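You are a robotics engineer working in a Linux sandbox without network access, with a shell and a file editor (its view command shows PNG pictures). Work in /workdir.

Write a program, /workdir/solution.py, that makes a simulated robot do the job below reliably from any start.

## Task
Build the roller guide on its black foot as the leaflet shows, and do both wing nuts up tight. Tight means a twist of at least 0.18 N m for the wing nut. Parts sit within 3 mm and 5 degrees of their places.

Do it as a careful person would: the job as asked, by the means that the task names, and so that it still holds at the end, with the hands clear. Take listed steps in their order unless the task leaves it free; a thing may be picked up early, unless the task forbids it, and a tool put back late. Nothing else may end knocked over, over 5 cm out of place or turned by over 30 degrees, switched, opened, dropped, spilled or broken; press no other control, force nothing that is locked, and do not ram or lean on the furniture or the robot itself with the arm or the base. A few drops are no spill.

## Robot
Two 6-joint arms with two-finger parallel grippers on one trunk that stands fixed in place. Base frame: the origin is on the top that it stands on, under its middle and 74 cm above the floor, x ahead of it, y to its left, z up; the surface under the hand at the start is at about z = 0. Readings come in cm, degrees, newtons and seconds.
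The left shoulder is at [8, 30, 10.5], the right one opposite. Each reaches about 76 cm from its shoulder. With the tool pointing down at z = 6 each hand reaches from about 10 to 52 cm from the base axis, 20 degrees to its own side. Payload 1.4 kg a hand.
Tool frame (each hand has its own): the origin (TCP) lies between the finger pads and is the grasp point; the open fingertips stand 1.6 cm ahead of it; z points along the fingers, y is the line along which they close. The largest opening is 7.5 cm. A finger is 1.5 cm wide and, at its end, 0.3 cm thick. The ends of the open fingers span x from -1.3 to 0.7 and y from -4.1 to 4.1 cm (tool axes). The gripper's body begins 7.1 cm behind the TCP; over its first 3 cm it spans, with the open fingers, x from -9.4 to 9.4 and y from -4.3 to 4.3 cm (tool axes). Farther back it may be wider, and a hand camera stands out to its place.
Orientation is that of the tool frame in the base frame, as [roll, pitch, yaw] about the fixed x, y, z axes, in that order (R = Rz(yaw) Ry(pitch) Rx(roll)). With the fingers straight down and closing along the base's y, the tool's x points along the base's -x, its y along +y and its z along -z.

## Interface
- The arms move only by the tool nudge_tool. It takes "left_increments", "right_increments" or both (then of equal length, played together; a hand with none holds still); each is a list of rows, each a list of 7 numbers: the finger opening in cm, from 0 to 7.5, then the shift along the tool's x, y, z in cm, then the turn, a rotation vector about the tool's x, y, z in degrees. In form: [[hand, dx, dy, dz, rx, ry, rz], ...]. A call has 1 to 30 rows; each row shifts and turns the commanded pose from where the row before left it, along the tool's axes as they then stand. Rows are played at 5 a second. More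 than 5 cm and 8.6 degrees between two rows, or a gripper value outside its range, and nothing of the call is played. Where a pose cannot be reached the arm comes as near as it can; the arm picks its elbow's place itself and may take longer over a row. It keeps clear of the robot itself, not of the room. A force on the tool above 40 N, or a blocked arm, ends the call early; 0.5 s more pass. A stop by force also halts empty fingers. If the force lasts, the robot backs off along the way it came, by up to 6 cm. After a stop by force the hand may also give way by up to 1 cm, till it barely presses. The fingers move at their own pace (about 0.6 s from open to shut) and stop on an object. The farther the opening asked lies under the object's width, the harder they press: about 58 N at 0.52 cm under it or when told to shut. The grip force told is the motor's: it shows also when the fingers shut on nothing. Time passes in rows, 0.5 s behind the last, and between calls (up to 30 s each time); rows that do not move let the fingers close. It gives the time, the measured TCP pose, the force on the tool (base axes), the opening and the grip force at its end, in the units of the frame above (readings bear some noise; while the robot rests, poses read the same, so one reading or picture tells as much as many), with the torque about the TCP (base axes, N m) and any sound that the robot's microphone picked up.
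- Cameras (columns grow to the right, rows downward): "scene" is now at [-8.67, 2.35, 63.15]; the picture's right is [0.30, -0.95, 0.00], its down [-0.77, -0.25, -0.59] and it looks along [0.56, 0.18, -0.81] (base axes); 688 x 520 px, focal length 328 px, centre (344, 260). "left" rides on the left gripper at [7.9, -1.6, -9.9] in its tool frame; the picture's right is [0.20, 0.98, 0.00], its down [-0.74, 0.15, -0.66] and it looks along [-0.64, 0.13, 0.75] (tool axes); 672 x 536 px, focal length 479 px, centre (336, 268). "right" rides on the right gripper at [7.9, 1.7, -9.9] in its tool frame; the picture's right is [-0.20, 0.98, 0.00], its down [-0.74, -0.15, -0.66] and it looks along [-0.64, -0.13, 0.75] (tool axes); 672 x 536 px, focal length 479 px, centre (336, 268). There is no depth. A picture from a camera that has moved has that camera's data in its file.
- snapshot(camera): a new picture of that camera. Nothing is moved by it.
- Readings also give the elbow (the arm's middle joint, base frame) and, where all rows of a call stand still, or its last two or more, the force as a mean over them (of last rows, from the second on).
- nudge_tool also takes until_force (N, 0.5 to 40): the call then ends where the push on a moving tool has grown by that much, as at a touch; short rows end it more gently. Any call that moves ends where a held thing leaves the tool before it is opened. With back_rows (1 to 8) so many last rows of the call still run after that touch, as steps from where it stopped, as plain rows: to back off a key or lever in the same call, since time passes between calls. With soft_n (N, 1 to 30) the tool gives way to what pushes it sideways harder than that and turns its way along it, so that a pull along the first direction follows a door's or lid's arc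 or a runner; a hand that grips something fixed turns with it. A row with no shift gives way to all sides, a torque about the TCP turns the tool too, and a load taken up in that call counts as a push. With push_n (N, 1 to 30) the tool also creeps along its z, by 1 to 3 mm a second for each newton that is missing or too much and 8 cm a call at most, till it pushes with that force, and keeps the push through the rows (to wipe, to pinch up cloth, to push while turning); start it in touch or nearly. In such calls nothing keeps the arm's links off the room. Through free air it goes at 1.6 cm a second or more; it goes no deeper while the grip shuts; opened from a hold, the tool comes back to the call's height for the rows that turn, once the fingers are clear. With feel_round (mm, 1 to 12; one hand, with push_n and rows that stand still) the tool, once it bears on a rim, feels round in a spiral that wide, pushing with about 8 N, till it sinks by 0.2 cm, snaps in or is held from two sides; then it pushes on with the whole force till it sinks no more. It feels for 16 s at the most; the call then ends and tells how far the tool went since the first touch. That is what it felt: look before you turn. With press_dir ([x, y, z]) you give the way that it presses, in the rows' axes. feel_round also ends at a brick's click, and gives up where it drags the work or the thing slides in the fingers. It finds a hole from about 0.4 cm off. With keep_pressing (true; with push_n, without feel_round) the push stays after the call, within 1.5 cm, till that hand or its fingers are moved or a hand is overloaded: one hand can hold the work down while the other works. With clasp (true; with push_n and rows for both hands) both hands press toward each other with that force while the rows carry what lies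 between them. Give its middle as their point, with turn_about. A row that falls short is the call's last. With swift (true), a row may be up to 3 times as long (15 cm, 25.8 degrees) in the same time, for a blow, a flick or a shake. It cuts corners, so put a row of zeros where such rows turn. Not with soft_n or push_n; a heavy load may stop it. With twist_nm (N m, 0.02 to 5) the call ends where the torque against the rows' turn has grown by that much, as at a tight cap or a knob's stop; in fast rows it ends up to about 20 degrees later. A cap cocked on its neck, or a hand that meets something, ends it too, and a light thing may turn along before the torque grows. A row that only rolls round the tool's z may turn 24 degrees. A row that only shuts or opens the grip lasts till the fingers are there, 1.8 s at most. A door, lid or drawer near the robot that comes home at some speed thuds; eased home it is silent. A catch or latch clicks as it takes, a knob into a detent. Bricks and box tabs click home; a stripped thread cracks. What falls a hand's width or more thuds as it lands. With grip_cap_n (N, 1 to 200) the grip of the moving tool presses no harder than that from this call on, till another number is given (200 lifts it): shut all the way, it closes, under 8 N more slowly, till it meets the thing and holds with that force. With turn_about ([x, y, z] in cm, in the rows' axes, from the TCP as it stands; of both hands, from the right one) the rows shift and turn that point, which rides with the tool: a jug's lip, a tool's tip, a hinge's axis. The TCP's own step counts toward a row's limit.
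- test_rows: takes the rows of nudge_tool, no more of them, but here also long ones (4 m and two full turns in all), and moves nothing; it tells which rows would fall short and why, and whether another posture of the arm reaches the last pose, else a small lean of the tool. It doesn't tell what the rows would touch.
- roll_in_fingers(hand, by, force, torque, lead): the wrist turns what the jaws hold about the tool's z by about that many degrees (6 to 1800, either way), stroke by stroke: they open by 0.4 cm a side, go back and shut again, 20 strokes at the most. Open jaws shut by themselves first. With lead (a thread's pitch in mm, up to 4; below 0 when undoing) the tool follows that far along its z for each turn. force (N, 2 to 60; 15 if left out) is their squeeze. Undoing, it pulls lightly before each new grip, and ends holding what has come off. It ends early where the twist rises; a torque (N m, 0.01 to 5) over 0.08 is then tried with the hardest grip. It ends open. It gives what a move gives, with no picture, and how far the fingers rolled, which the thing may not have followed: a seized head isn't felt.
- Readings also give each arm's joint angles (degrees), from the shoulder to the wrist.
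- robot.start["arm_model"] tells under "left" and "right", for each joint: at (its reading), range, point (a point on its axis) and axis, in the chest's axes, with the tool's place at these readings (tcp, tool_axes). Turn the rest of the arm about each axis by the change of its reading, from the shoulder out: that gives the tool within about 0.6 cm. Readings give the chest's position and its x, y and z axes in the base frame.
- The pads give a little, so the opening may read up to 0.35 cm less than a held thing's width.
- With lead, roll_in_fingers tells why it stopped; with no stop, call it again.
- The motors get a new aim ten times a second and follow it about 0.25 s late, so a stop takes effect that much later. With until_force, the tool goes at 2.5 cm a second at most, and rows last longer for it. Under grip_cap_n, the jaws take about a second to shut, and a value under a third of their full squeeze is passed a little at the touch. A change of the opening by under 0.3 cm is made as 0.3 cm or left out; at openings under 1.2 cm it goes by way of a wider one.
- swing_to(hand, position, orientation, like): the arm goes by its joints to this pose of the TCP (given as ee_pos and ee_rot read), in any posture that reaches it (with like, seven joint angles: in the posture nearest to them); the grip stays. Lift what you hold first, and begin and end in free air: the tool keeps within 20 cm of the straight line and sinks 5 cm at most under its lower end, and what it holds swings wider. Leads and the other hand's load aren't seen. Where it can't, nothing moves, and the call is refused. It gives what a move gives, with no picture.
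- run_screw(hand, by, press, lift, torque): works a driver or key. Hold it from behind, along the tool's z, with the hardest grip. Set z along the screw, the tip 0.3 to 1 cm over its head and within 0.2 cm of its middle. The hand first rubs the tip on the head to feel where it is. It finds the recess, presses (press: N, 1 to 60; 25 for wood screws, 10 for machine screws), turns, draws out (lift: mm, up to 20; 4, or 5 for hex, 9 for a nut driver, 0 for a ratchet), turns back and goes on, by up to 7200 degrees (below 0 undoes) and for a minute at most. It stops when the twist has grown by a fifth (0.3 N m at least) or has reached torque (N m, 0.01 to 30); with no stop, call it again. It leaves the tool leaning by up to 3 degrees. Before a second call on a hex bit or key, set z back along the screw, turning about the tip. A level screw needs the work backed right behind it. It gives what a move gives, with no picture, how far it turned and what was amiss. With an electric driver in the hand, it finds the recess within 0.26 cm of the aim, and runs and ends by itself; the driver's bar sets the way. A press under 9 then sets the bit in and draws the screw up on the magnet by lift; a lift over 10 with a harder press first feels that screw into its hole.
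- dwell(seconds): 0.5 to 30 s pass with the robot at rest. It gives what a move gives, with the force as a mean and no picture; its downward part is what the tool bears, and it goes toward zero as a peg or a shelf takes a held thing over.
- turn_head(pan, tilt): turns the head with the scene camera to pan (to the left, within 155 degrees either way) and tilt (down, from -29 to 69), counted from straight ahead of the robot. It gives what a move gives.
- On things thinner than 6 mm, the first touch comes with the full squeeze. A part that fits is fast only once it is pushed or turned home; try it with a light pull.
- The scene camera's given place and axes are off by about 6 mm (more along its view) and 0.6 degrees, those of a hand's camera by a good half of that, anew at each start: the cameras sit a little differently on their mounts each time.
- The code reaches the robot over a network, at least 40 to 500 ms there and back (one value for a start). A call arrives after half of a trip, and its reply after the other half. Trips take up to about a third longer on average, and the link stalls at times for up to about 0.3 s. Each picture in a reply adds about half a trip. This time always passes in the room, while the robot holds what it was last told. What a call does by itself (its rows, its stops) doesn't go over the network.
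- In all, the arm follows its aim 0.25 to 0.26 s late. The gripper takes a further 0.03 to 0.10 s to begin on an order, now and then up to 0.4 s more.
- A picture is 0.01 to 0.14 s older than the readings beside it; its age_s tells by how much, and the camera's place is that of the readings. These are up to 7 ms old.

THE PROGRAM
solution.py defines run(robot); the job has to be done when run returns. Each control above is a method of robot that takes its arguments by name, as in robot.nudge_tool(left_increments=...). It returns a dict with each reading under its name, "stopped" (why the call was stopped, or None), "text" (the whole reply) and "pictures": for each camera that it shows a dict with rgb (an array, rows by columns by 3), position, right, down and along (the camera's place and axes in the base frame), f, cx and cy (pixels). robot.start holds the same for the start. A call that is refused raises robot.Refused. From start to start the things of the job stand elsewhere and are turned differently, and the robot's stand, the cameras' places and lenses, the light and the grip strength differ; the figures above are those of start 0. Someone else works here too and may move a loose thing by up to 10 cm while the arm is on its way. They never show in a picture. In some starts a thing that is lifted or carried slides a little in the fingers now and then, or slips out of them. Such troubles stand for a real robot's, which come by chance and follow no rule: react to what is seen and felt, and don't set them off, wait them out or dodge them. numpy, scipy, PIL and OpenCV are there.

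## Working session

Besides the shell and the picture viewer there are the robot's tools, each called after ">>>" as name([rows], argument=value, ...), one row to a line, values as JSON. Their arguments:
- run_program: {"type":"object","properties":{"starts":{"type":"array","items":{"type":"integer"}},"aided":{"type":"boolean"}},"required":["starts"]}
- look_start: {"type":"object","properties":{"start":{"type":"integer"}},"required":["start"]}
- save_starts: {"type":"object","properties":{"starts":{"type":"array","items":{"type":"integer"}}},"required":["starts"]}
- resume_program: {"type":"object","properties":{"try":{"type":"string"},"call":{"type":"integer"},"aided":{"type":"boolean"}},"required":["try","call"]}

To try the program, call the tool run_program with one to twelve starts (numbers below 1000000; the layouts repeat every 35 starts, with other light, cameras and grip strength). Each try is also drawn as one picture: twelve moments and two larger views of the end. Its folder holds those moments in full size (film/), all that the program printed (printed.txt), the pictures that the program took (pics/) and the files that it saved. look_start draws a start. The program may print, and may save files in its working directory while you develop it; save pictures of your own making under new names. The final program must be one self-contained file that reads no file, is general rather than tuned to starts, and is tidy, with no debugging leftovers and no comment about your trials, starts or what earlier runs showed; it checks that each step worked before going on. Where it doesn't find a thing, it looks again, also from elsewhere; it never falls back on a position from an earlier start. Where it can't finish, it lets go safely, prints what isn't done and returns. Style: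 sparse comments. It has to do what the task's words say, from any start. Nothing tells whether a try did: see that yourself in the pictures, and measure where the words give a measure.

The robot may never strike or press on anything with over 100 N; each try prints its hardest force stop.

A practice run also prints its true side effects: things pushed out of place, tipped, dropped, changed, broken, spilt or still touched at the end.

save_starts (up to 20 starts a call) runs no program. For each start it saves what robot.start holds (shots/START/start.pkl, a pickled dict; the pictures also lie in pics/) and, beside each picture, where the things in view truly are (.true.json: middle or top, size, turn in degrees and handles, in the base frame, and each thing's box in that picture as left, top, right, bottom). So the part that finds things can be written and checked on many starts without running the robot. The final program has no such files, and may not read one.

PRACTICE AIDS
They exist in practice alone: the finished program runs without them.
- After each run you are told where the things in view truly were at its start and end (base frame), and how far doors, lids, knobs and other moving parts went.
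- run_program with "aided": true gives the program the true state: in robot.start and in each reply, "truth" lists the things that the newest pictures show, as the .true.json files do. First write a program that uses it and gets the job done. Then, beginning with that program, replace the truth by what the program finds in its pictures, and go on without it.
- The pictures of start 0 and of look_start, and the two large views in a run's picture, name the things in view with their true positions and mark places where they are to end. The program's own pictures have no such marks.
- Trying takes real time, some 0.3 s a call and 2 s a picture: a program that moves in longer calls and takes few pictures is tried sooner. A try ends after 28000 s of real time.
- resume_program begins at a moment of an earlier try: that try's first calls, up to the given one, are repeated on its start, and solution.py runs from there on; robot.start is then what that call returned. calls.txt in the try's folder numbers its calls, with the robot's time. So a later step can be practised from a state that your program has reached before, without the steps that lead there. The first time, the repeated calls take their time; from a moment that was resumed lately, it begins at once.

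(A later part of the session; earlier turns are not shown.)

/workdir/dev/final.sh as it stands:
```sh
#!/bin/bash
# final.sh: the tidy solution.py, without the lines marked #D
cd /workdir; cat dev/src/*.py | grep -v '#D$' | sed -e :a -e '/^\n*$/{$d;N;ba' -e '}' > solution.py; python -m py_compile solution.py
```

```bash
cd /workdir && n=$(grep -n "SETBACK the foot" runs/051_start1012/say.txt | cut -d: -f1) && sed -n $((n-22)),$((n+22))p runs/051_start1012/say.txt | cut -c1-170; echo; grep -E "rail|SETBACK" runs/051_start1063/say.txt | grep -v "audit\|survey" | cut -c1-130 | head -12; for r in runs/051_*; do awk -v r=$r '/ aim /{n++; next} {if(n>=6) printf "%s:%d(%d) ", r, $1, n; n=0}' $r/say.txt; done | sed 's#runs/##g'; grep -c stirred runs/051_*/say.txt runs/047_*/say.txt | tr '\n' ' '
```

```text
620 1228    see nut 0.85/451/3.7 [ 0.1 -0.2 -0.1  0.1  0.   0.6] 
620 1228 TRUE nut [-6.3  -0.04  6.8 ] tilt 0 yaw -90.0 foot [36.7, 30.7] -33.00
622 1232 stroke 12.0 z 6.05 from 184.54 w 1.19 pad [0.001 0.092 6.54 ]
627 1238    see foot 0.87/423/3.0 [ 0.2  0.2 -0.   0.  -0.  -0.1] 
629 1240    see foot 0.87/386/3.3 [ 0.1  0.2 -0.  -0.  -0.  -0.1] 
632 1243    see foot 0.17/512/0.6 [0. 0. 0. 0. 0. 0.] 
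632 1243    tight 0.07 0.10 0.17 0.43 (0.1) 0.46 (0.1) 0.33 0.39 (0.0) [ 2.1  0.  17.4]
635 1247 plan nut [34.648 -2.911  0.84 ] left cost 2.3 tilt 0 goal [30.931 34.66   6.132]
637 1252    see tray 0.96/315/4.0 [-0.6  1.2  0.   0.   0.1  0.3] 
637 1252    see spacer 0.00/0/0.0 [0. 0. 0. 0. 0. 0.] 
637 1252    see spacer 0.23/149/2.7 [0. 0. 0. 0. 0. 0.] 
637 1252    see nut 0.89/358/0.5 [-2.6 -3.   0.   0.   0.  -0.9] 
637 1252 replan left cost 2.3 tilt 0 goal [30.962 34.642  6.132]
639 1256    see nut 0.83/458/1.7 [-0.1 -0.   0.  -0.   0.   0.1] 
639 1256 at grasp [2.351 0.632 2.753]
641 1258    see nut 0.78/457/1.2 [ 0.1 -0.   0.   0.   0.   0. ] 
641 1258 at grasp [-0.06  -0.322 -1.43 ]
642 1260 shut 1.16 [-0.65  0.85  0.8 ]
644 1262    see nut 0.84/383/1.4 [ 0.3 -0.   0.5 -0.6 -0.5  0.5] 
644 1262 in hand [ 0.22  -0.038 -0.74  -0.561 -0.431  0.548]
646 1268    see nut 0.84/383/0.8 [ 0.1  0.   0.2 -0.2  0.1 -0. ] 
646 1268    see foot 0.15/603/1.7 [0. 0. 0. 0. 0. 0.] 
646 1268 SETBACK the foot is not where it was
657 1288 survey lea(67,-3)3.0 foo(39,33)3.0 rai(39,33)3.0 rol(39,33)3.0 spa(35,38)3.0 bus(39,33)3.0 rol(37,36)3.0 rol(41,30)3.0 bus(41,30)3.0 nut(43,28)3.0 spa(43,28)3.0 
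659 1299    see nut 0.84/383/0.8 [ 0.   0.   0.  -0.1  0.2 -0. ] 
659 1299    see foot 0.97/496/1.3 [ 1.7  4.2  0.   0.  -0.  -1.9] 
659 1299    miss [-2.6 -0.7 86.6  0.2  0.3]
661 1302    see nut 0.80/383/0.5 [ 0.  -0.   0.  -0.1  0.  -0. ] 
661 1302    see foot 0.94/508/4.0 [ 0.9 -0.4  0.   0.  -0.   0.1] 
661 1302    miss [-0.4  0.4 79.3  0.2  2.7]
661 1302    aim [0.892 1.028]
662 1304    aim [ 0.521 -0.176]
663 1307 sunk [0. 0.] [ 0.3  0.5 65.5 -0.3  0. ] [-3.67 -1.12  3.47]
664 1313 started [ 0.5 -0.2 66.3 -0.3  0.5] [3.  0.7 4. ] [-0.12  0.08  0.1 ]
669 1322    see foot 0.95/531/2.7 [ 0.5 -0.3  0.  -0.  -0.   0.2] 
669 1322    see nut 0.91/448/1.4 [ 0.1 -0.   1.6 -0.1 -0.3  0.6] 
669 1322 TRUE nut [6.35 0.05 7.4 ] tilt 0 yaw 103.0 foot [39.1, 32.2] -57.00
671 1326 stroke 1.0 z 6.61 from 179.26 w 1.24 pad [ 0.039 -0.003  6.974]
672 1332    wound [3.8 0.2 1.9] [0.04 0.03 0.06]
675 1339    see foot 0.95/516/1.6 [ 0.6 -0.1  0.   0.  -0.   0.2] 
675 1339    see nut 0.88/445/0.8 [-0.1  0.   0.2 -0.1  0.3  1.1] 
675 1339 TRUE nut [6.35 0.05 7.3 ] tilt 0 yaw -75.0 foot [39.1, 32.2] -57.00
677 1342 stroke 2.0 z 6.57 from 181.26 w 1.11 pad [0.035 0.071 7.201]
678 1349    wound [ 1.9 -0.5  2.1] [ 0.02 -0.03  0.07]
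682 1357    see foot 0.94/519/1.4 [-0.1  0.3  0.  -0.  -0.   0.2] 

324  565    see rail 0.00/0/0.0 [0. 0. 0. 0. 0. 0.] 
356  620 plan rail [ 27.688 -18.571   0.6  ] left cost 1.9 tilt 25 goal [37.463 23.141  4.822]
359  628    see rail 0.15/789/3.4 [0. 0. 0. 0. 0. 0.] 
359  628 SETBACK no rail where one was expected
398  722 SETBACK no rail was seen
418  770 plan rail [ 17.733 -16.365   0.6  ] left cost 1.3 tilt 15 goal [37.458 23.096  4.82 ]
421  776    see rail 0.86/1264/1.7 [-0.4 -4.   0.  -0.   0.  -0.9] 
425  783    see rail 0.82/1644/2.3 [-0.3 -0.   0.  -0.  -0.   0.1] 
429  790    see rail 0.77/1671/1.9 [ 0.  0.  0. -0. -0.  0.] 
433  796    see rail 0.80/1435/1.0 [ 0.4 -0.   0.5 -0.6 -0.3  0. ] 
435  802    see rail 0.81/1432/1.4 [-0.   0.  -0.   0.1  0.   0. ] 
437  804    see rail 0.80/1431/1.2 [-0.1  0.  -0.   0.1  0.   0. ] 
051_start1012:110(6) 051_start1012:462(6) 051_start1060:55(6) 051_start1060:251(7) 051_start1061:370(6) 051_start1061:413(7) runs/051_start1012/say.txt:5 runs/051_start1060/say.txt:9 runs/051_start1061/say.txt:2 runs/051_start1063/say.txt:0 runs/047_start1012/say.txt:0 runs/047_start1043/say.txt:2 runs/047_start1046/say.txt:2 runs/047_start1055/say.txt:3 runs/047_start1061/say.txt:1 runs/047_start1063/say.txt:1 runs/047_start1081/say.txt:0 runs/047_start1096/say.txt:0 
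```

```bash
cd /workdir && dev/final.sh && python dev/unused.py && cp solution.py dev/final_v12.py && wc solution.py && python -m py_compile solution.py && grep -n "truth\|open(\|#D\|pickle\|np.load\|imread" solution.py | head
```

```text
unused ['run']
  2521  15040 125158 solution.py
```

>>> run_program(starts=[117,118,119,120,121,122,123,124,125,126,127,128])

```text
start 117: the program ran to its end; ended at 1544 s after 781 calls; force stops 0; side effects: none; picture: runs/052_start117/film.png
truly, at the start (base frame, cm): guide foot middle [29.7, 4.3, 3.4], turned 78.0 degrees; steel axle middle [53.0, 34.8, 3.1], turned -105.0 degrees; thrust washer middle [34.6, 37.8, 1.9], turned -88.0 degrees; bronze bush middle [9.8, 19.8, 1.4], turned 60.0 degrees; guide roller middle [40.9, 15.9, 1.3], turned -140.0 degrees; steel axle middle [51.8, 30.5, 3.1], turned -105.0 degrees; thrust washer middle [34.8, 32.8, 1.9], turned -88.0 degrees; bronze bush middle [21.5, 18.0, 1.4], turned 103.0 degrees; guide roller middle [24.9, -18.8, 1.3], turned -102.0 degrees; steel axle middle [50.7, 26.1, 3.1], turned -105.0 degrees; thrust washer middle [35.0, 27.9, 1.9], turned -88.0 degrees; bronze bush middle [52.8, -1.0, 1.4], turned 136.0 degrees; guide roller middle [15.2, -8.9, 1.3], turned 93.0 degrees; top rail middle [50.3, -21.7, 0.6], turned -83.0 degrees; spacer middle [27.0, -25.2, 1.6], turned 17.0 degrees; spacer middle [28.2, -36.3, 1.6], turned 166.0 degrees
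truly, at the end (base frame, cm): guide foot middle [29.4, 4.9, 3.4], turned 78.0 degrees; steel axle middle [30.1, 8.4, 3.1], turned 153.0 degrees; guide roller middle [28.7, 1.4, 3.2], turned 143.0 degrees; steel axle middle [29.4, 4.9, 3.1], turned -147.0 degrees; guide roller middle [30.1, 8.4, 3.2], turned -109.0 degrees; steel axle middle [28.7, 1.4, 3.1], turned 152.0 degrees; guide roller middle [29.4, 4.9, 3.2], turned 66.0 degrees; top rail middle [29.4, 4.9, 5.4], turned -102.0 degrees; spacer middle [28.1, -1.3, 3.2], turned 17.0 degrees; spacer middle [30.7, 11.0, 3.2], turned -116.0 degrees; wing nut middle [28.1, -1.3, 6.8], turned 165.0 degrees; wing nut middle [30.7, 11.1, 6.8], turned -10.0 degrees
A nut holds against 0.56 N m.
A nut holds against 0.82 N m.
A nut holds against 0.56 N m.
A nut holds against 0.77 N m.
The guide is built and both nuts are tight.

start 118: the program ran to its end; ended at 1381 s after 716 calls; force stops 1, the hardest at 40 N; side effects: none; picture: runs/052_start118/film.png
truly, at the start (base frame, cm): guide foot middle [37.0, 22.5, 3.4], turned 180.0 degrees; steel axle middle [47.8, 44.5, 3.1], turned -80.0 degrees; guide roller middle [36.8, 11.6, 1.3], turned -28.0 degrees; thrust washer middle [28.5, 37.2, 1.9], turned -81.0 degrees; bronze bush middle [21.9, 34.8, 1.4], turned -114.0 degrees; guide roller middle [45.2, -4.3, 1.3], turned 94.0 degrees; steel axle middle [49.4, 35.6, 3.1], turned -80.0 degrees; thrust washer middle [29.3, 32.3, 1.9], turned -81.0 degrees; bronze bush middle [12.2, 20.0, 1.4], turned -113.0 degrees; guide roller middle [23.6, 20.5, 1.3], turned -179.0 degrees; top rail middle [27.1, -18.8, 0.6], turned 161.0 degrees; spacer middle [31.9, 6.2, 1.6], turned 131.0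 degrees; spacer middle [38.9, -23.4, 1.6], turned -139.0 degrees; wing nut middle [28.2, -30.8, 0.9], turned 105.0 degrees; wing nut middle [26.1, 11.4, 0.9], turned 78.0 degrees; bush board middle [31.5, 37.7, 1.0], turned -81.0 degrees
truly, at the end (base frame, cm): guide foot middle [36.6, 22.8, 3.4], turned 180.0 degrees; steel axle middle [33.0, 22.8, 3.1], turned -91.0 degrees; guide roller middle [36.6, 22.8, 3.2], turned 3.0 degrees; steel axle middle [40.2, 22.8, 3.1], turned -87.0 degrees; guide roller middle [33.0, 22.8, 3.2], turned 139.0 degrees; steel axle middle [36.6, 22.8, 3.1], turned -149.0 degrees; guide roller middle [40.2, 22.8, 3.2], turned -165.0 degrees; top rail middle [36.6, 22.8, 5.4], turned 180.0 degrees; spacer middle [30.3, 22.8, 3.2], turned -109.0 degrees; wing nut middle [30.3, 22.8, 6.8], turned 19.0 degrees; wing nut middle [42.9, 22.8, 6.8], turned -155.0 degrees
Setback: the left arm was stopped: stopped in row 2 (left hand): the force on the tool passed its limit at 40 N (the readings are from after the stop); the commanded pose is now the measured one
A nut holds against 0.36 N m.
A nut holds against 0.57 N m.
A nut holds against 0.62 N m.
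A nut holds against 0.66 N m.
The guide is built and both nuts are tight.

start 119: the program ran to its end; ended at 1432 s after 735 calls; force stops 0; side effects: none; picture: runs/052_start119/film.png
truly, at the start (base frame, cm): guide foot middle [22.1, 17.7, 3.4], turned 15.0 degrees; steel axle middle [45.7, 39.4, 3.1], turned -83.0 degrees; bronze bush middle [35.4, 9.6, 1.4], turned -71.0 degrees; guide roller middle [42.0, -27.8, 1.3], turned 123.0 degrees; steel axle middle [46.3, 35.0, 3.1], turned -83.0 degrees; bronze bush middle [16.3, 29.5, 1.4], turned -126.0 degrees; guide roller middle [23.2, -19.8, 1.3], turned -175.0 degrees; steel axle middle [46.9, 30.5, 3.1], turned -83.0 degrees; thrust washer middle [28.1, 37.4, 1.9], turned -84.0 degrees; bronze bush middle [36.9, 5.0, 1.4], turned 25.0 degrees; guide roller middle [26.9, -5.3, 1.3], turned -88.0 degrees; top rail middle [45.4, -2.6, 0.6], turned 98.0 degrees; spacer middle [38.4, -18.7, 1.6], turned 130.0 degrees; spacer middle [46.0, 9.8, 1.6], turned -177.0 degrees; wing nut middle [14.1, -15.0, 0.9], turned 89.0 degrees; wing nut middle [15.1, 1.9, 0.9], turned 35.0 degrees
truly, at the end (base frame, cm): guide foot middle [22.2, 16.2, 3.4], turned 3.0 degrees; steel axle middle [25.8, 16.5, 3.1], turned 138.0 degrees; guide roller middle [18.6, 16.0, 3.2], turned 141.0 degrees; steel axle middle [22.2, 16.2, 3.1], turned -132.0 degrees; guide roller middle [22.2, 16.2, 3.2], turned -109.0 degrees; steel axle middle [18.6, 16.0, 3.1], turned -72.0 degrees; guide roller middle [25.7, 16.5, 3.2], turned -15.0 degrees; top rail middle [22.2, 16.2, 5.4], turned -177.0 degrees; spacer middle [15.9, 15.9, 3.2], turned 164.0 degrees; wing nut middle [15.9, 15.8, 6.8], turned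 149.0 degrees; wing nut middle [28.5, 16.6, 6.8], turned -8.0 degrees
A nut holds against 0.71 N m.
A nut holds against 0.66 N m.
A nut holds against 0.84 N m.
A nut holds against 0.47 N m.
The guide is built and both nuts are tight.

start 120: the program ran to its end; ended at 1684 s after 763 calls; force stops 0; side effects: none; picture: runs/052_start120/film.png
truly, at the start (base frame, cm): guide foot middle [35.4, 27.8, 3.4], turned -163.0 degrees; steel axle middle [45.3, 52.2, 3.1], turned -98.0 degrees; thrust washer middle [26.9, 52.5, 1.9], turned -96.0 degrees; bronze bush middle [45.8, 37.2, 1.4], turned -87.0 degrees; guide roller middle [36.8, -27.1, 1.3], turned -21.0 degrees; steel axle middle [44.6, 47.8, 3.1], turned -98.0 degrees; thrust washer middle [26.4, 47.5, 1.9], turned -96.0 degrees; bronze bush middle [17.9, 33.9, 1.4], turned -20.0 degrees; guide roller middle [20.4, 14.5, 1.3], turned 121.0 degrees; steel axle middle [44.0, 43.3, 3.1], turned -98.0 degrees; thrust washer middle [25.9, 42.5, 1.9], turned -96.0 degrees; bronze bush middle [47.8, 57.8, 1.4], turned 158.0 degrees; guide roller middle [26.2, -5.0, 1.3], turned 125.0 degrees; top rail middle [23.8, 5.5, 0.6], turned -7.0 degrees; spacer middle [42.8, 16.1, 1.6], turned 60.0 degrees; spacer middle [39.2, -2.9, 2.4], turned -140.0 degrees
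truly, at the end (base frame, cm): guide foot middle [35.0, 27.8, 3.4], turned -164.0 degrees; steel axle middle [31.5, 26.8, 3.1], turned -119.0 degrees; steel axle middle [38.4, 28.8, 3.1], turned -100.0 degrees; steel axle middle [35.0, 27.8, 3.1], turned -170.0 degrees; top rail middle [35.0, 27.9, 5.4], turned 16.0 degrees; spacer middle [28.9, 26.1, 3.2], turned -109.0 degrees; wing nut middle [41.0, 29.6, 6.8], turned 41.0 degrees; wing nut middle [28.9, 26.1, 6.8], turned 27.0 degrees; collet chuck middle [17.6, -93.0, 7.1], turned -90.0 degrees
Setback: no rail where one was expected
Setback: no rail was seen
A nut holds against 0.57 N m.
A nut holds against 0.57 N m.
A nut holds against 0.56 N m.
A nut holds against 0.63 N m.
The guide is built and both nuts are tight.

start 121: the program ran to its end; ended at 1444 s after 745 calls; force stops 0; side effects: none; picture: runs/052_start121/film.png
truly, at the start (base frame, cm): guide foot middle [21.3, 6.9, 3.4], turned 86.0 degrees; steel axle middle [44.9, 35.6, 3.1], turned -99.0 degrees; bronze bush middle [41.2, 6.7, 1.4], turned -149.0 degrees; guide roller middle [40.8, 13.4, 1.3], turned 133.0 degrees; steel axle middle [44.2, 31.1, 3.1], turned -99.0 degrees; thrust washer middle [28.6, 38.3, 1.9], turned -103.0 degrees; bronze bush middle [37.0, 18.7, 1.4], turned 137.0 degrees; guide roller middle [42.4, -0.7, 1.3], turned -133.0 degrees; steel axle middle [43.5, 26.7, 3.1], turned -99.0 degrees; thrust washer middle [27.4, 33.4, 1.9], turned -103.0 degrees; bronze bush middle [32.1, 25.3, 1.4], turned -69.0 degrees; guide roller middle [54.0, -14.1, 1.3], turned 141.0 degrees; top rail middle [41.9, -33.1, 0.6], turned 80.0 degrees; spacer middle [29.8, 0.3, 1.6], turned -37.0 degrees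; spacer middle [18.2, -11.0, 1.6], turned 177.0 degrees; wing nut middle [30.5, 5.2, 0.9], turned 90.0 degrees
truly, at the end (base frame, cm): guide foot middle [23.8, 5.6, 3.4], turned 61.0 degrees; steel axle middle [25.5, 8.8, 3.1], turned 150.0 degrees; guide roller middle [22.1, 2.4, 3.2], turned 16.0 degrees; steel axle middle [23.8, 5.6, 3.1], turned -164.0 degrees; guide roller middle [23.8, 5.6, 3.2], turned 154.0 degrees; steel axle middle [22.1, 2.5, 3.1], turned 151.0 degrees; guide roller middle [25.5, 8.7, 3.2], turned -142.0 degrees; top rail middle [23.8, 5.6, 5.4], turned 61.0 degrees; spacer middle [26.8, 11.1, 3.2], turned 179.0 degrees; wing nut middle [20.8, 0.1, 6.8], turned 128.0 degrees; wing nut middle [26.8, 11.1, 6.8], turned 137.0 degrees
A nut holds against 0.67 N m.
A nut holds against 0.85 N m.
A nut holds against 0.55 N m.
Setback: the foot is not where it was
A nut holds against 0.73 N m.
The guide is built and both nuts are tight.

start 122: the program ran to its end; ended at 1483 s after 715 calls; force stops 0; side effects: none; picture: runs/052_start122/film.png
truly, at the start (base frame, cm): guide foot middle [12.6, 10.0, 3.4], turned -81.0 degrees; thrust washer middle [21.5, 52.6, 1.9], turned -119.0 degrees; bronze bush middle [54.1, 55.0, 1.4], turned -106.0 degrees; guide roller middle [44.4, 11.3, 1.3], turned -77.0 degrees; thrust washer middle [19.1, 48.2, 1.9], turned -119.0 degrees; bronze bush middle [34.1, 19.9, 1.4], turned -108.0 degrees; guide roller middle [28.0, 13.1, 1.3], turned -18.0 degrees; steel axle middle [43.5, 45.8, 3.1], turned -111.0 degrees; bronze bush middle [25.4, 25.5, 1.4], turned -85.0 degrees; guide roller middle [21.6, -22.2, 1.3], turned 21.0 degrees; top rail middle [55.3, -15.6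, 0.6], turned -173.0 degrees; spacer middle [27.9, 20.2, 1.6], turned -125.0 degrees; spacer middle [29.2, 28.4, 1.6], turned 34.0 degrees; wing nut middle [44.5, 20.2, 0.9], turned 106.0 degrees; wing nut middle [39.2, 17.4, 0.9], turned 35.0 degrees; axle stand middle [45.1, 50.0, 1.1], turned -111.0 degrees
truly, at the end (base frame, cm): guide foot middle [10.7, 10.3, 3.4], turned -95.0 degrees; steel axle middle [11.0, 13.8, 3.1], turned 160.0 degrees; guide roller middle [10.6, 10.2, 3.2], turned -142.0 degrees; steel axle middle [10.4, 6.7, 3.1], turned 130.0 degrees; guide roller middle [10.3, 6.7, 3.2], turned -84.0 degrees; steel axle middle [10.7, 10.2, 3.1], turned -159.0 degrees; guide roller middle [11.0, 13.9, 3.2], turned -28.0 degrees; top rail middle [10.7, 10.2, 5.4], turned -95.0 degrees; spacer middle [11.2, 16.5, 3.2], turned -174.0 degrees; wing nut middle [11.2, 16.5, 6.8], turned -42.0 degrees; wing nut middle [10.1, 4.0, 6.8], turned -57.0 degrees; bush board middle [21.7, 46.8, 1.0], turned -118.0 degrees
A nut holds against 0.64 N m.
A nut holds against 0.37 N m.
A nut holds against 0.73 N m.
A nut holds against 0.40 N m.
The guide is built and both nuts are tight.

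start 123: the program ran to its end; ended at 1561 s after 745 calls; force stops 0; side effects: none; picture: runs/052_start123/film.png
truly, at the start (base frame, cm): guide foot middle [24.5, 12.1, 3.4], turned 100.0 degrees; steel axle middle [45.5, 48.4, 3.1], turned -81.0 degrees; bronze bush middle [25.0, 55.0, 1.4], turned 58.0 degrees; guide roller middle [23.1, -27.8, 1.3], turned 154.0 degrees; steel axle middle [46.2, 43.9, 3.1], turned -81.0 degrees; thrust washer middle [28.0, 40.7, 1.9], turned -91.0 degrees; bronze bush middle [32.2, 25.5, 1.4], turned 121.0 degrees; guide roller middle [28.5, -16.8, 1.3], turned 67.0 degrees; thrust washer middle [27.9, 35.7, 1.9], turned -91.0 degrees; bronze bush middle [42.0, 32.7, 1.4], turned -21.0 degrees; guide roller middle [43.2, -9.4, 1.3], turned -153.0 degrees; top rail middle [41.0, 21.9, 0.6], turned -88.0 degrees; spacer middle [48.1, 14.0, 1.6], turned 47.0 degrees; spacer middle [42.0, -27.0, 1.6], turned 174.0 degrees; wing nut middle [36.1, -14.2, 0.9], turned -138.0 degrees; wing nut middle [35.3, 9.1, 0.9], turned 26.0 degrees
truly, at the end (base frame, cm): guide foot middle [25.0, 12.3, 3.4], turned 94.0 degrees; steel axle middle [25.3, 8.7, 3.1], turned -175.0 degrees; guide roller middle [24.7, 15.9, 3.2], turned 160.0 degrees; steel axle middle [24.8, 15.9, 3.1], turned -172.0 degrees; guide roller middle [25.3, 8.8, 3.2], turned 55.0 degrees; steel axle middle [25.0, 12.3, 3.1], turned -132.0 degrees; guide roller middle [25.0, 12.3, 3.2], turned -174.0 degrees; top rail middle [25.0, 12.3, 5.4], turned -86.0 degrees; spacer middle [24.6, 18.6, 3.2], turned -129.0 degrees; wing nut middle [24.6, 18.6, 6.8], turned 8.0 degrees; wing nut middle [25.5, 6.0, 6.8], turned -25.0 degrees
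A nut holds against 0.51 N m.
A nut holds against 0.60 N m.
A nut holds against 0.71 N m.
A nut holds against 0.64 N m.
The guide is built and both nuts are tight.

start 124: the program ran to its end; ended at 1480 s after 731 calls; force stops 0; side effects: none; picture: runs/052_start124/film.png
truly, at the start (base frame, cm): guide foot middle [28.3, 19.3, 3.4], turned -169.0 degrees; steel axle middle [48.3, 40.7, 3.1], turned -124.0 degrees; bronze bush middle [45.4, 15.9, 1.4], turned -123.0 degrees; guide roller middle [16.0, 9.8, 1.3], turned -40.0 degrees; thrust washer middle [28.6, 39.5, 1.9], turned -89.0 degrees; guide roller middle [31.3, -1.2, 1.3], turned -23.0 degrees; steel axle middle [43.4, 33.2, 3.1], turned -124.0 degrees; thrust washer middle [28.7, 34.5, 1.9], turned -89.0 degrees; bronze bush middle [31.0, 9.0, 1.4], turned 135.0 degrees; guide roller middle [18.6, -8.6, 1.3], turned -138.0 degrees; top rail middle [32.9, -25.3, 0.6], turned -128.0 degrees; spacer middle [49.7, 19.6, 1.6], turned 106.0 degrees; spacer middle [48.8, -3.4, 1.6], turned 26.0 degrees; wing nut middle [39.1, 1.6, 0.9], turned 65.0 degrees; wing nut middle [30.0, -6.4, 0.9], turned 7.0 degrees; axle stand middle [45.9, 36.9, 1.1], turned -124.0 degrees
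truly, at the end (base frame, cm): guide foot middle [27.9, 19.4, 3.4], turned -170.0 degrees; top rail middle [27.9, 19.5, 5.4], turned -170.0 degrees; spacer middle [21.7, 18.4, 3.2], turned 26.0 degrees; wing nut middle [34.1, 20.5, 6.8], turned 18.0 degrees; wing nut middle [21.7, 18.4, 6.8], turned 179.0 degrees
A nut holds against 0.57 N m.
A nut holds against 0.58 N m.
A nut holds against 0.61 N m.
A nut holds against 0.63 N m.
The guide is built and both nuts are tight.

start 125: the program ran to its end; ended at 1384 s after 692 calls; force stops 0; side effects: none; picture: runs/052_start125/film.png
truly, at the start (base frame, cm): guide foot middle [22.7, 11.0, 3.4], turned 172.0 degrees; steel axle middle [47.7, 44.8, 3.1], turned -101.0 degrees; bronze bush middle [17.5, 22.2, 1.4], turned -170.0 degrees; guide roller middle [35.2, -28.5, 1.3], turned -84.0 degrees; steel axle middle [46.8, 40.3, 3.1], turned -101.0 degrees; bronze bush middle [32.6, 35.4, 1.4], turned 55.0 degrees; guide roller middle [21.4, -4.1, 1.3], turned 75.0 degrees; steel axle middle [45.9, 35.9, 3.1], turned -101.0 degrees; thrust washer middle [18.2, 29.1, 1.9], turned -84.0 degrees; bronze bush middle [28.0, 22.4, 1.4], turned 50.0 degrees; guide roller middle [17.6, -11.6, 1.3], turned -164.0 degrees; top rail middle [48.3, -1.8, 0.6], turned -102.0 degrees; spacer middle [33.0, 2.3, 1.6], turned -75.0 degrees; spacer middle [29.7, -5.3, 1.6], turned -158.0 degrees; wing nut middle [45.6, 25.8, 0.9], turned 22.0 degrees; wing nut middle [45.3, 13.8, 0.9], turned 113.0 degrees
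truly, at the end (base frame, cm): guide foot middle [22.6, 10.8, 3.4], turned 173.0 degrees; guide roller middle [19.1, 11.3, 3.2], turned -46.0 degrees; guide roller middle [26.3, 10.4, 3.2], turned 128.0 degrees; guide roller middle [22.7, 10.8, 3.2], turned -98.0 degrees; top rail middle [22.7, 10.9, 5.4], turned -8.0 degrees; spacer middle [16.4, 11.7, 3.2], turned -151.0 degrees; wing nut middle [28.9, 10.0, 6.8], turned -64.0 degrees; wing nut middle [16.4, 11.7, 6.8], turned 156.0 degrees; bush board middle [20.6, 34.4, 1.0], turned -84.0 degrees
A nut holds against 0.77 N m.
A nut holds against 0.70 N m.
A nut holds against 0.65 N m.
A nut holds against 0.59 N m.
The guide is built and both nuts are tight.

start 126: the program ran to its end; ended at 1060 s after 505 calls; force stops 0; side effects: none; picture: runs/052_start126/film.png
truly, at the start (base frame, cm): guide foot middle [18.9, 22.6, 3.4], turned 92.0 degrees; steel axle middle [44.7, 34.2, 3.1], turned -86.0 degrees; thrust washer middle [30.5, 34.2, 1.9], turned -97.0 degrees; guide roller middle [28.5, -24.2, 1.3], turned 147.0 degrees; steel axle middle [45.1, 29.7, 3.1], turned -86.0 degrees; thrust washer middle [29.9, 29.2, 1.9], turned -97.0 degrees; bronze bush middle [41.1, 29.6, 0.7], turned 82.0 degrees; guide roller middle [28.6, -15.6, 1.3], turned 123.0 degrees; steel axle middle [45.4, 25.2, 3.1], turned -86.0 degrees; thrust washer middle [29.3, 24.2, 1.9], turned -97.0 degrees; bronze bush middle [35.1, 29.2, 2.2], turned -110.0 degrees; guide roller middle [30.3, -2.2, 1.3], turned 144.0 degrees; top rail middle [41.6, 8.6, 0.6], turned 121.0 degrees; spacer middle [25.1, 1.9, 1.6], turned -58.0 degrees; spacer middle [45.5, -12.5, 1.6], turned 95.0 degrees; wing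 nut middle [43.8, -5.0, 0.9], turned 98.0 degrees
truly, at the end (base frame, cm): guide foot middle [18.8, 22.5, 3.4], turned 92.0 degrees; steel axle middle [18.8, 22.5, 3.1], turned -75.0 degrees; thrust washer middle [18.6, 26.1, 1.8], turned 169.0 degrees; bronze bush middle [18.9, 18.9, 3.3], turned -164.0 degrees; guide roller middle [18.7, 26.1, 3.2], turned -123.0 degrees; steel axle middle [18.6, 26.1, 3.1], turned -73.0 degrees; bronze bush middle [18.7, 26.1, 3.3], turned 107.0 degrees; guide roller middle [18.8, 22.5, 3.2], turned 97.0 degrees; steel axle middle [18.9, 18.9, 3.1], turned 168.0 degrees; thrust washer middle [18.8, 22.5, 1.8], turned -177.0 degrees; bronze bush middle [18.8, 22.5, 3.3], turned -49.0 degrees; guide roller middle [18.9, 18.9, 3.2], turned 102.0 degrees; top rail middle [41.6, 8.6, 0.6], turned 121.0 degrees; spacer middle [19.0, 16.2, 3.2], turned -30.0 degrees; spacer middle [18.5, 28.8, 3.2], turned 154.0 degrees; wing nut middle [43.8, -5.0, 0.9], turned 98.0 degrees
Setback: no axle was seen
Setback: the right arm was stopped: right hand out of reach, approached as far as the arm can
Setback: the right arm was stopped: right hand out of reach, approached as far as the arm can
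Setback: the right arm was stopped: right hand out of reach, approached as far as the arm can
Setback: the right arm was stopped: right hand out of reach, approached as far as the arm can
Setback: the right arm was stopped: right hand out of reach, approached as far as the arm can
Setback: the right arm was stopped: right hand out of reach, approached as far as the arm can
Setback: the right arm was stopped: right hand out of reach, approached as far as the arm can
Setback: the right arm was stopped: right hand out of reach, approached as far as the arm can
Setback: the right arm was stopped: right hand out of reach, approached as far as the arm can
Setback: the right arm was stopped: right hand out of reach, approached as far as the arm can
Setback: the right arm was stopped: right hand out of reach, approached as far as the arm can
Setback: the right arm was stopped: right hand out of reach, approached as far as the arm can
Setback: the right arm was stopped: right hand out of reach, approached as far as the arm can
Setback: the right arm was stopped: right hand out of reach, approached as far as the arm can
Setback: the right arm was stopped: right hand out of reach, approached as far as the arm can
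Giving up: the right arm was stopped: right hand out of reach, approached as far as the arm can
Giving up: the right arm was stopped: right hand out of reach, approached as far as the arm can
Not done: fit the rail at +0.0 cm along the foot; fit the nut at -6.3 cm along the foot; fit the nut at +6.3 cm along the foot

start 127: the program ran to its end; ended at 1422 s after 717 calls; force stops 0; side effects: none; picture: runs/052_start127/film.png
truly, at the start (base frame, cm): guide foot middle [23.9, 13.9, 3.4], turned -8.0 degrees; steel axle middle [47.7, 34.7, 3.1], turned -90.0 degrees; thrust washer middle [31.2, 38.7, 1.9], turned -89.0 degrees; bronze bush middle [43.5, 3.7, 1.4], turned 51.0 degrees; guide roller middle [42.4, 15.5, 1.3], turned 162.0 degrees; steel axle middle [47.7, 30.2, 3.1], turned -90.0 degrees; thrust washer middle [31.2, 33.7, 1.9], turned -89.0 degrees; guide roller middle [29.2, -8.0, 1.3], turned 124.0 degrees; steel axle middle [47.7, 25.7, 3.1], turned -90.0 degrees; thrust washer middle [31.3, 28.7, 1.9], turned -89.0 degrees; bronze bush middle [19.6, 25.4, 1.4], turned 17.0 degrees; guide roller middle [44.3, 8.5, 1.3], turned 114.0 degrees; top rail middle [36.5, -24.1, 0.6], turned -6.0 degrees; spacer middle [37.8, 22.7, 1.6], turned -57.0 degrees; spacer middle [18.1, -13.2, 1.6], turned 5.0 degrees; wing nut middle [52.0, -13.9, 0.9], turned -28.0 degrees
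truly, at the end (base frame, cm): guide foot middle [22.9, 12.4, 3.4], turned -25.0 degrees; guide roller middle [26.2, 10.8, 3.2], turned 152.0 degrees; guide roller middle [19.7, 13.9, 3.2], turned 130.0 degrees; guide roller middle [22.9, 12.3, 3.2], turned 110.0 degrees; top rail middle [23.0, 12.3, 5.4], turned -25.0 degrees; spacer middle [17.2, 15.1, 3.2], turned 9.0 degrees; wing nut middle [17.2, 15.0, 6.8], turned 147.0 degrees; wing nut middle [28.6, 9.7, 6.8], turned 155.0 degrees
A nut holds against 0.72 N m.
A nut holds against 0.59 N m.
A nut holds against 0.63 N m.
A nut holds against 0.42 N m.
The guide is built and both nuts are tight.

start 128: the program ran to its end; ended at 1298 s after 526 calls; force stops 0; side effects: none; picture: runs/052_start128/film.png
truly, at the start (base frame, cm): guide foot middle [31.7, 19.2, 3.4], turned 3.0 degrees; steel axle middle [45.7, 42.6, 3.1], turned -95.0 degrees; bronze bush middle [42.8, 49.1, 1.4], turned -63.0 degrees; guide roller middle [32.8, -21.5, 1.3], turned -36.0 degrees; steel axle middle [45.3, 38.1, 3.1], turned -95.0 degrees; bronze bush middle [29.4, 30.3, 1.4], turned -77.0 degrees; guide roller middle [40.3, -28.4, 1.3], turned -145.0 degrees; steel axle middle [44.9, 33.6, 3.1], turned -95.0 degrees; thrust washer middle [30.1, 38.6, 1.9], turned -81.0 degrees; bronze bush middle [45.2, 25.5, 1.4], turned -143.0 degrees; guide roller middle [22.0, 6.3, 1.3], turned 113.0 degrees; top rail middle [43.0, -2.1, 0.6], turned 91.0 degrees; spacer middle [31.2, 4.6, 1.6], turned 14.0 degrees; spacer middle [19.0, 21.0, 1.6], turned 130.0 degrees; wing nut middle [53.7, -10.6, 0.9], turned -166.0 degrees; wing nut middle [26.0, -10.4, 0.9], turned -155.0 degrees
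truly, at the end (base frame, cm): guide foot middle [31.7, 19.1, 3.4], turned 3.0 degrees; steel axle middle [17.0, -1.6, 0.4], turned 27.0 degrees; guide roller middle [32.8, -21.5, 1.3], turned -36.0 degrees; steel axle middle [15.4, -3.7, 0.4], turned 13.0 degrees; bronze bush middle [29.4, 30.3, 1.4], turned -77.0 degrees; guide roller middle [40.3, -28.4, 1.3], turned -145.0 degrees; steel axle middle [28.1, 18.9, 3.1], turned -102.0 degrees; bronze bush middle [45.2, 25.5, 1.4], turned -143.0 degrees; guide roller middle [22.0, 6.3, 1.3], turned 113.0 degrees; top rail middle [43.0, -2.1, 0.6], turned 91.0 degrees; spacer middle [31.2, 4.6, 1.6], turned 14.0 degrees; spacer middle [19.0, 21.0, 1.6], turned 130.0 degrees; wing nut middle [53.7, -10.6, 0.9], turned -166.0 degrees; wing nut middle [26.0, -10.4, 0.9], turned -155.0 degrees
Setback: the left arm was stopped: stopped in row 21 (left hand): the held thing left the tool; the commanded pose is now the measured one
The axle has slipped out.
Setback: the axle is not at its seat
Setback: the axle has rolled away
Setback: no axle where one was expected
Setback: no axle where one was expected
Setback: no axle where one was expected
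Setback: no axle where one was expected
Setback: what was lifted is no axle
Setback: no axle where one was expected
Setback: no axle where one was expected
Setback: no axle where one was expected
Setback: no axle was seen
Setback: the fingers did not close on the axle
Setback: no axle where one was expected
Setback: no axle where one was expected
Setback: no axle where one was expected
Setback: the axle has turned in the fingers
Giving up: the axle has turned in the fingers
Not done: fit the axle at -3.6 cm along the foot; fit the washer at -3.6 cm along the foot; fit the washer at +0.0 cm along the foot; fit the washer at +3.6 cm along the foot; fit the bush at -3.6 cm along the foot; fit the bush at +0.0 cm along the foot; fit the bush at +3.6 cm along the foot; fit the roller at -3.6 cm along the foot; fit the roller at +0.0 cm along the foot; fit the roller at +3.6 cm along the foot; fit the spacer at -6.3 cm along the foot; fit the spacer at +6.3 cm along the foot; fit the rail at +0.0 cm along the foot; fit the nut at -6.3 cm along the foot; fit the nut at +6.3 cm along the foot
```

```bash
cd /workdir && ls runs/052_start126 runs/052_start128 && cat runs/052_start126/calls.txt | tail -80 | cut -c1-200
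```

```text
runs/052_start126:
calls.txt
film
film.png
pics
printed.txt
solution.py

runs/052_start128:
calls.txt
film
film.png
pics
printed.txt
solution.py
426 931.2 s snapshot
427 933.7 s nudge_tool
428 935.5 s dwell
429 935.7 s snapshot
430 938.2 s nudge_tool
431 940.3 s nudge_tool
432 942.4 s nudge_tool
433 944.5 s nudge_tool
434 946.6 s nudge_tool
435 948.7 s nudge_tool
436 951.2 s nudge_tool
437 954.4 s nudge_tool
438 957.5 s nudge_tool
439 960.5 s nudge_tool
440 962.7 s nudge_tool
441 962.9 s snapshot
442 966.0 s nudge_tool
443 967.8 s dwell
444 967.9 s snapshot
445 970.3 s nudge_tool
446 972.0 s dwell
447 972.2 s snapshot
448 974.6 s nudge_tool
449 976.7 s nudge_tool
450 979.2 s nudge_tool
451 982.5 s nudge_tool
452 984.4 s nudge_tool
453 986.2 s dwell
454 986.4 s snapshot
455 987.8 s nudge_tool
456 990.0 s nudge_tool
457 991.7 s dwell
458 991.9 s snapshot
459 996.8 s nudge_tool
460 1001.1 s nudge_tool
461 1001.4 s snapshot
462 1004.6 s nudge_tool
463 1004.8 s snapshot
464 1008.0 s nudge_tool
465 1008.1 s snapshot
466 1011.4 s nudge_tool
467 1013.2 s dwell
468 1013.4 s snapshot
469 1018.5 s nudge_tool
470 1018.7 s snapshot
471 1020.9 s nudge_tool
472 1022.2 s swing_to
473 1023.3 s nudge_tool
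474 1024.6 s swing_to
475 1025.7 s nudge_tool
476 1027.0 s swing_to
477 1028.2 s nudge_tool
478 1029.6 s swing_to
479 1030.7 s nudge_tool
480 1032.0 s swing_to
481 1033.1 s nudge_tool
482 1034.5 s swing_to
483 1035.6 s nudge_tool
484 1036.9 s swing_to
485 1038.0 s nudge_tool
486 1039.4 s swing_to
487 1040.4 s nudge_tool
488 1041.7 s swing_to
489 1042.7 s nudge_tool
490 1044.0 s swing_to
491 1044.9 s nudge_tool
492 1046.3 s swing_to
493 1047.2 s nudge_tool
494 1048.6 s swing_to
495 1049.5 s nudge_tool
496 1050.9 s swing_to
497 1051.8 s nudge_tool
498 1053.1 s swing_to
499 1054.0 s nudge_tool
500 1055.1 s swing_to
501 1056.1 s nudge_tool
502 1057.1 s swing_to
503 1058.0 s nudge_tool
504 1059.0 s swing_to
505 1060.0 s nudge_tool
```

View /workdir/runs/052_start126/film.png

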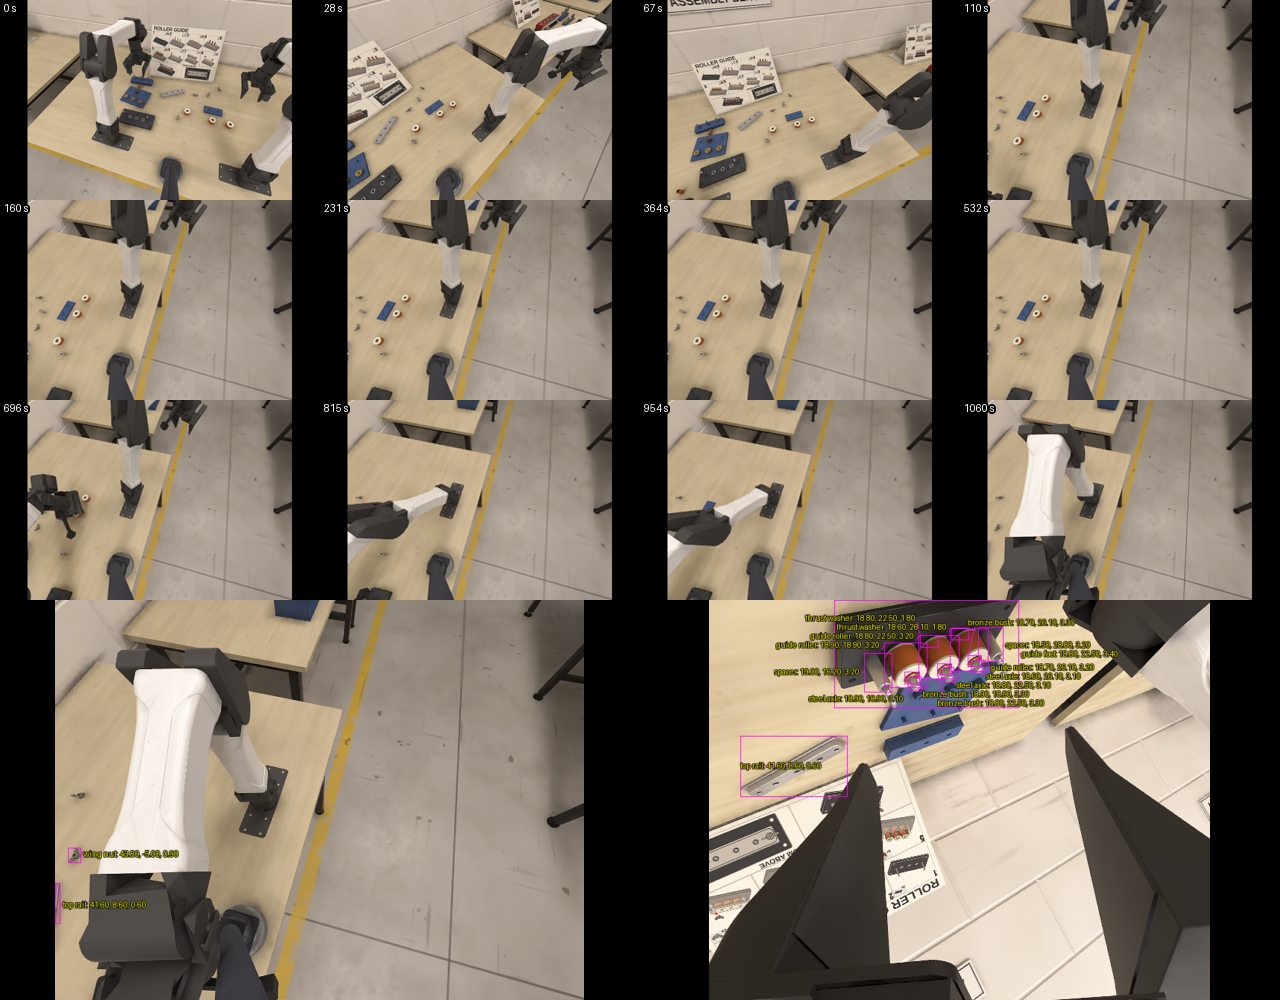

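View /workdir/runs/052_start128/film.png

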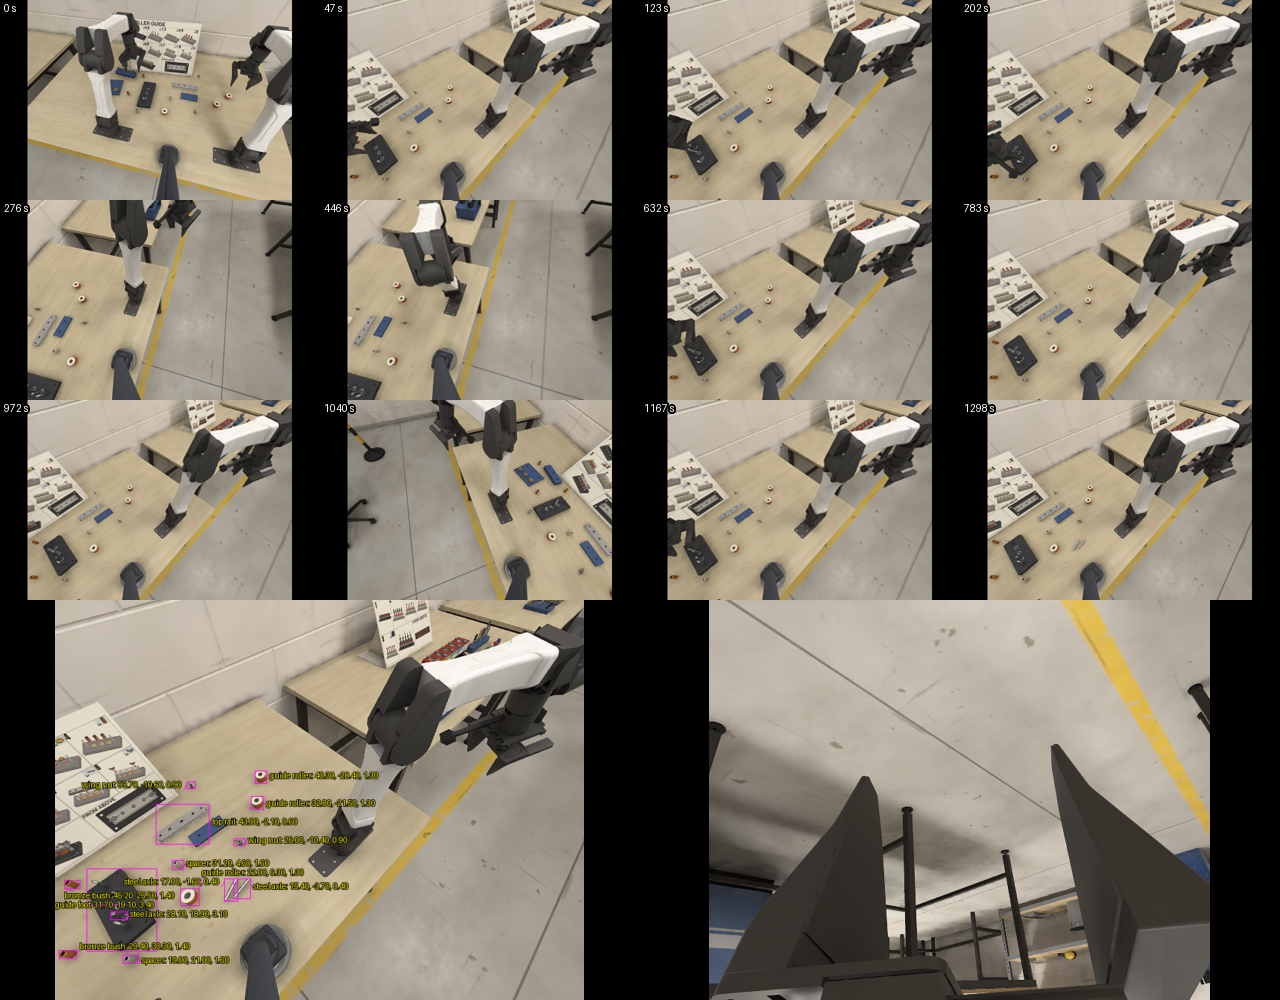

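```bash
cd /workdir && ls dev/src && wc -l dev/src/* && cat dev/final.sh dev/build.sh dev/ed.py
```

```text
a_base.py
b_shapes.py
c_belief.py
d_arm.py
e_motion.py
f_view.py
g_space.py
h_spot.py
i_plan.py
j_bench.py
k_job.py
   121 dev/src/a_base.py
   158 dev/src/b_shapes.py
   324 dev/src/c_belief.py
   119 dev/src/d_arm.py
   136 dev/src/e_motion.py
    77 dev/src/f_view.py
   126 dev/src/g_space.py
   221 dev/src/h_spot.py
   166 dev/src/i_plan.py
   393 dev/src/j_bench.py
   716 dev/src/k_job.py
  2557 total
#!/bin/bash
# final.sh: the tidy solution.py, without the lines marked #D
cd /workdir; cat dev/src/*.py | grep -v '#D$' | sed -e :a -e '/^\n*$/{$d;N;ba' -e '}' > solution.py; python -m py_compile solution.py
#!/bin/bash
# build.sh [extra.py ...]: development build with the harness
cd /workdir; cat dev/src/*.py dev/debug.py "$@" dev/harness.py > solution.py; python -m py_compile solution.py
import glob
def path(a):
    hits=[p for p in sorted(glob.glob('/workdir/dev/src/*.py')) for _ in range(open(p).read().count(a))]
    assert len(hits)==1,(hits,a[:200]); return hits[0]
def sub(*x):
    a,b=x[-2:]; p=path(a);s=open(p).read();open(p,'w').write(s.replace(a,b))
def cut(*x):
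    """replace from marker a up to (not including) marker b"""
    a,b,new=x[-3:]; p=path(a);s=open(p).read();i=s.index(a);j=s.index(b,i+1) if b else len(s);open(p,'w').write(s[:i]+new+s[j:])
```

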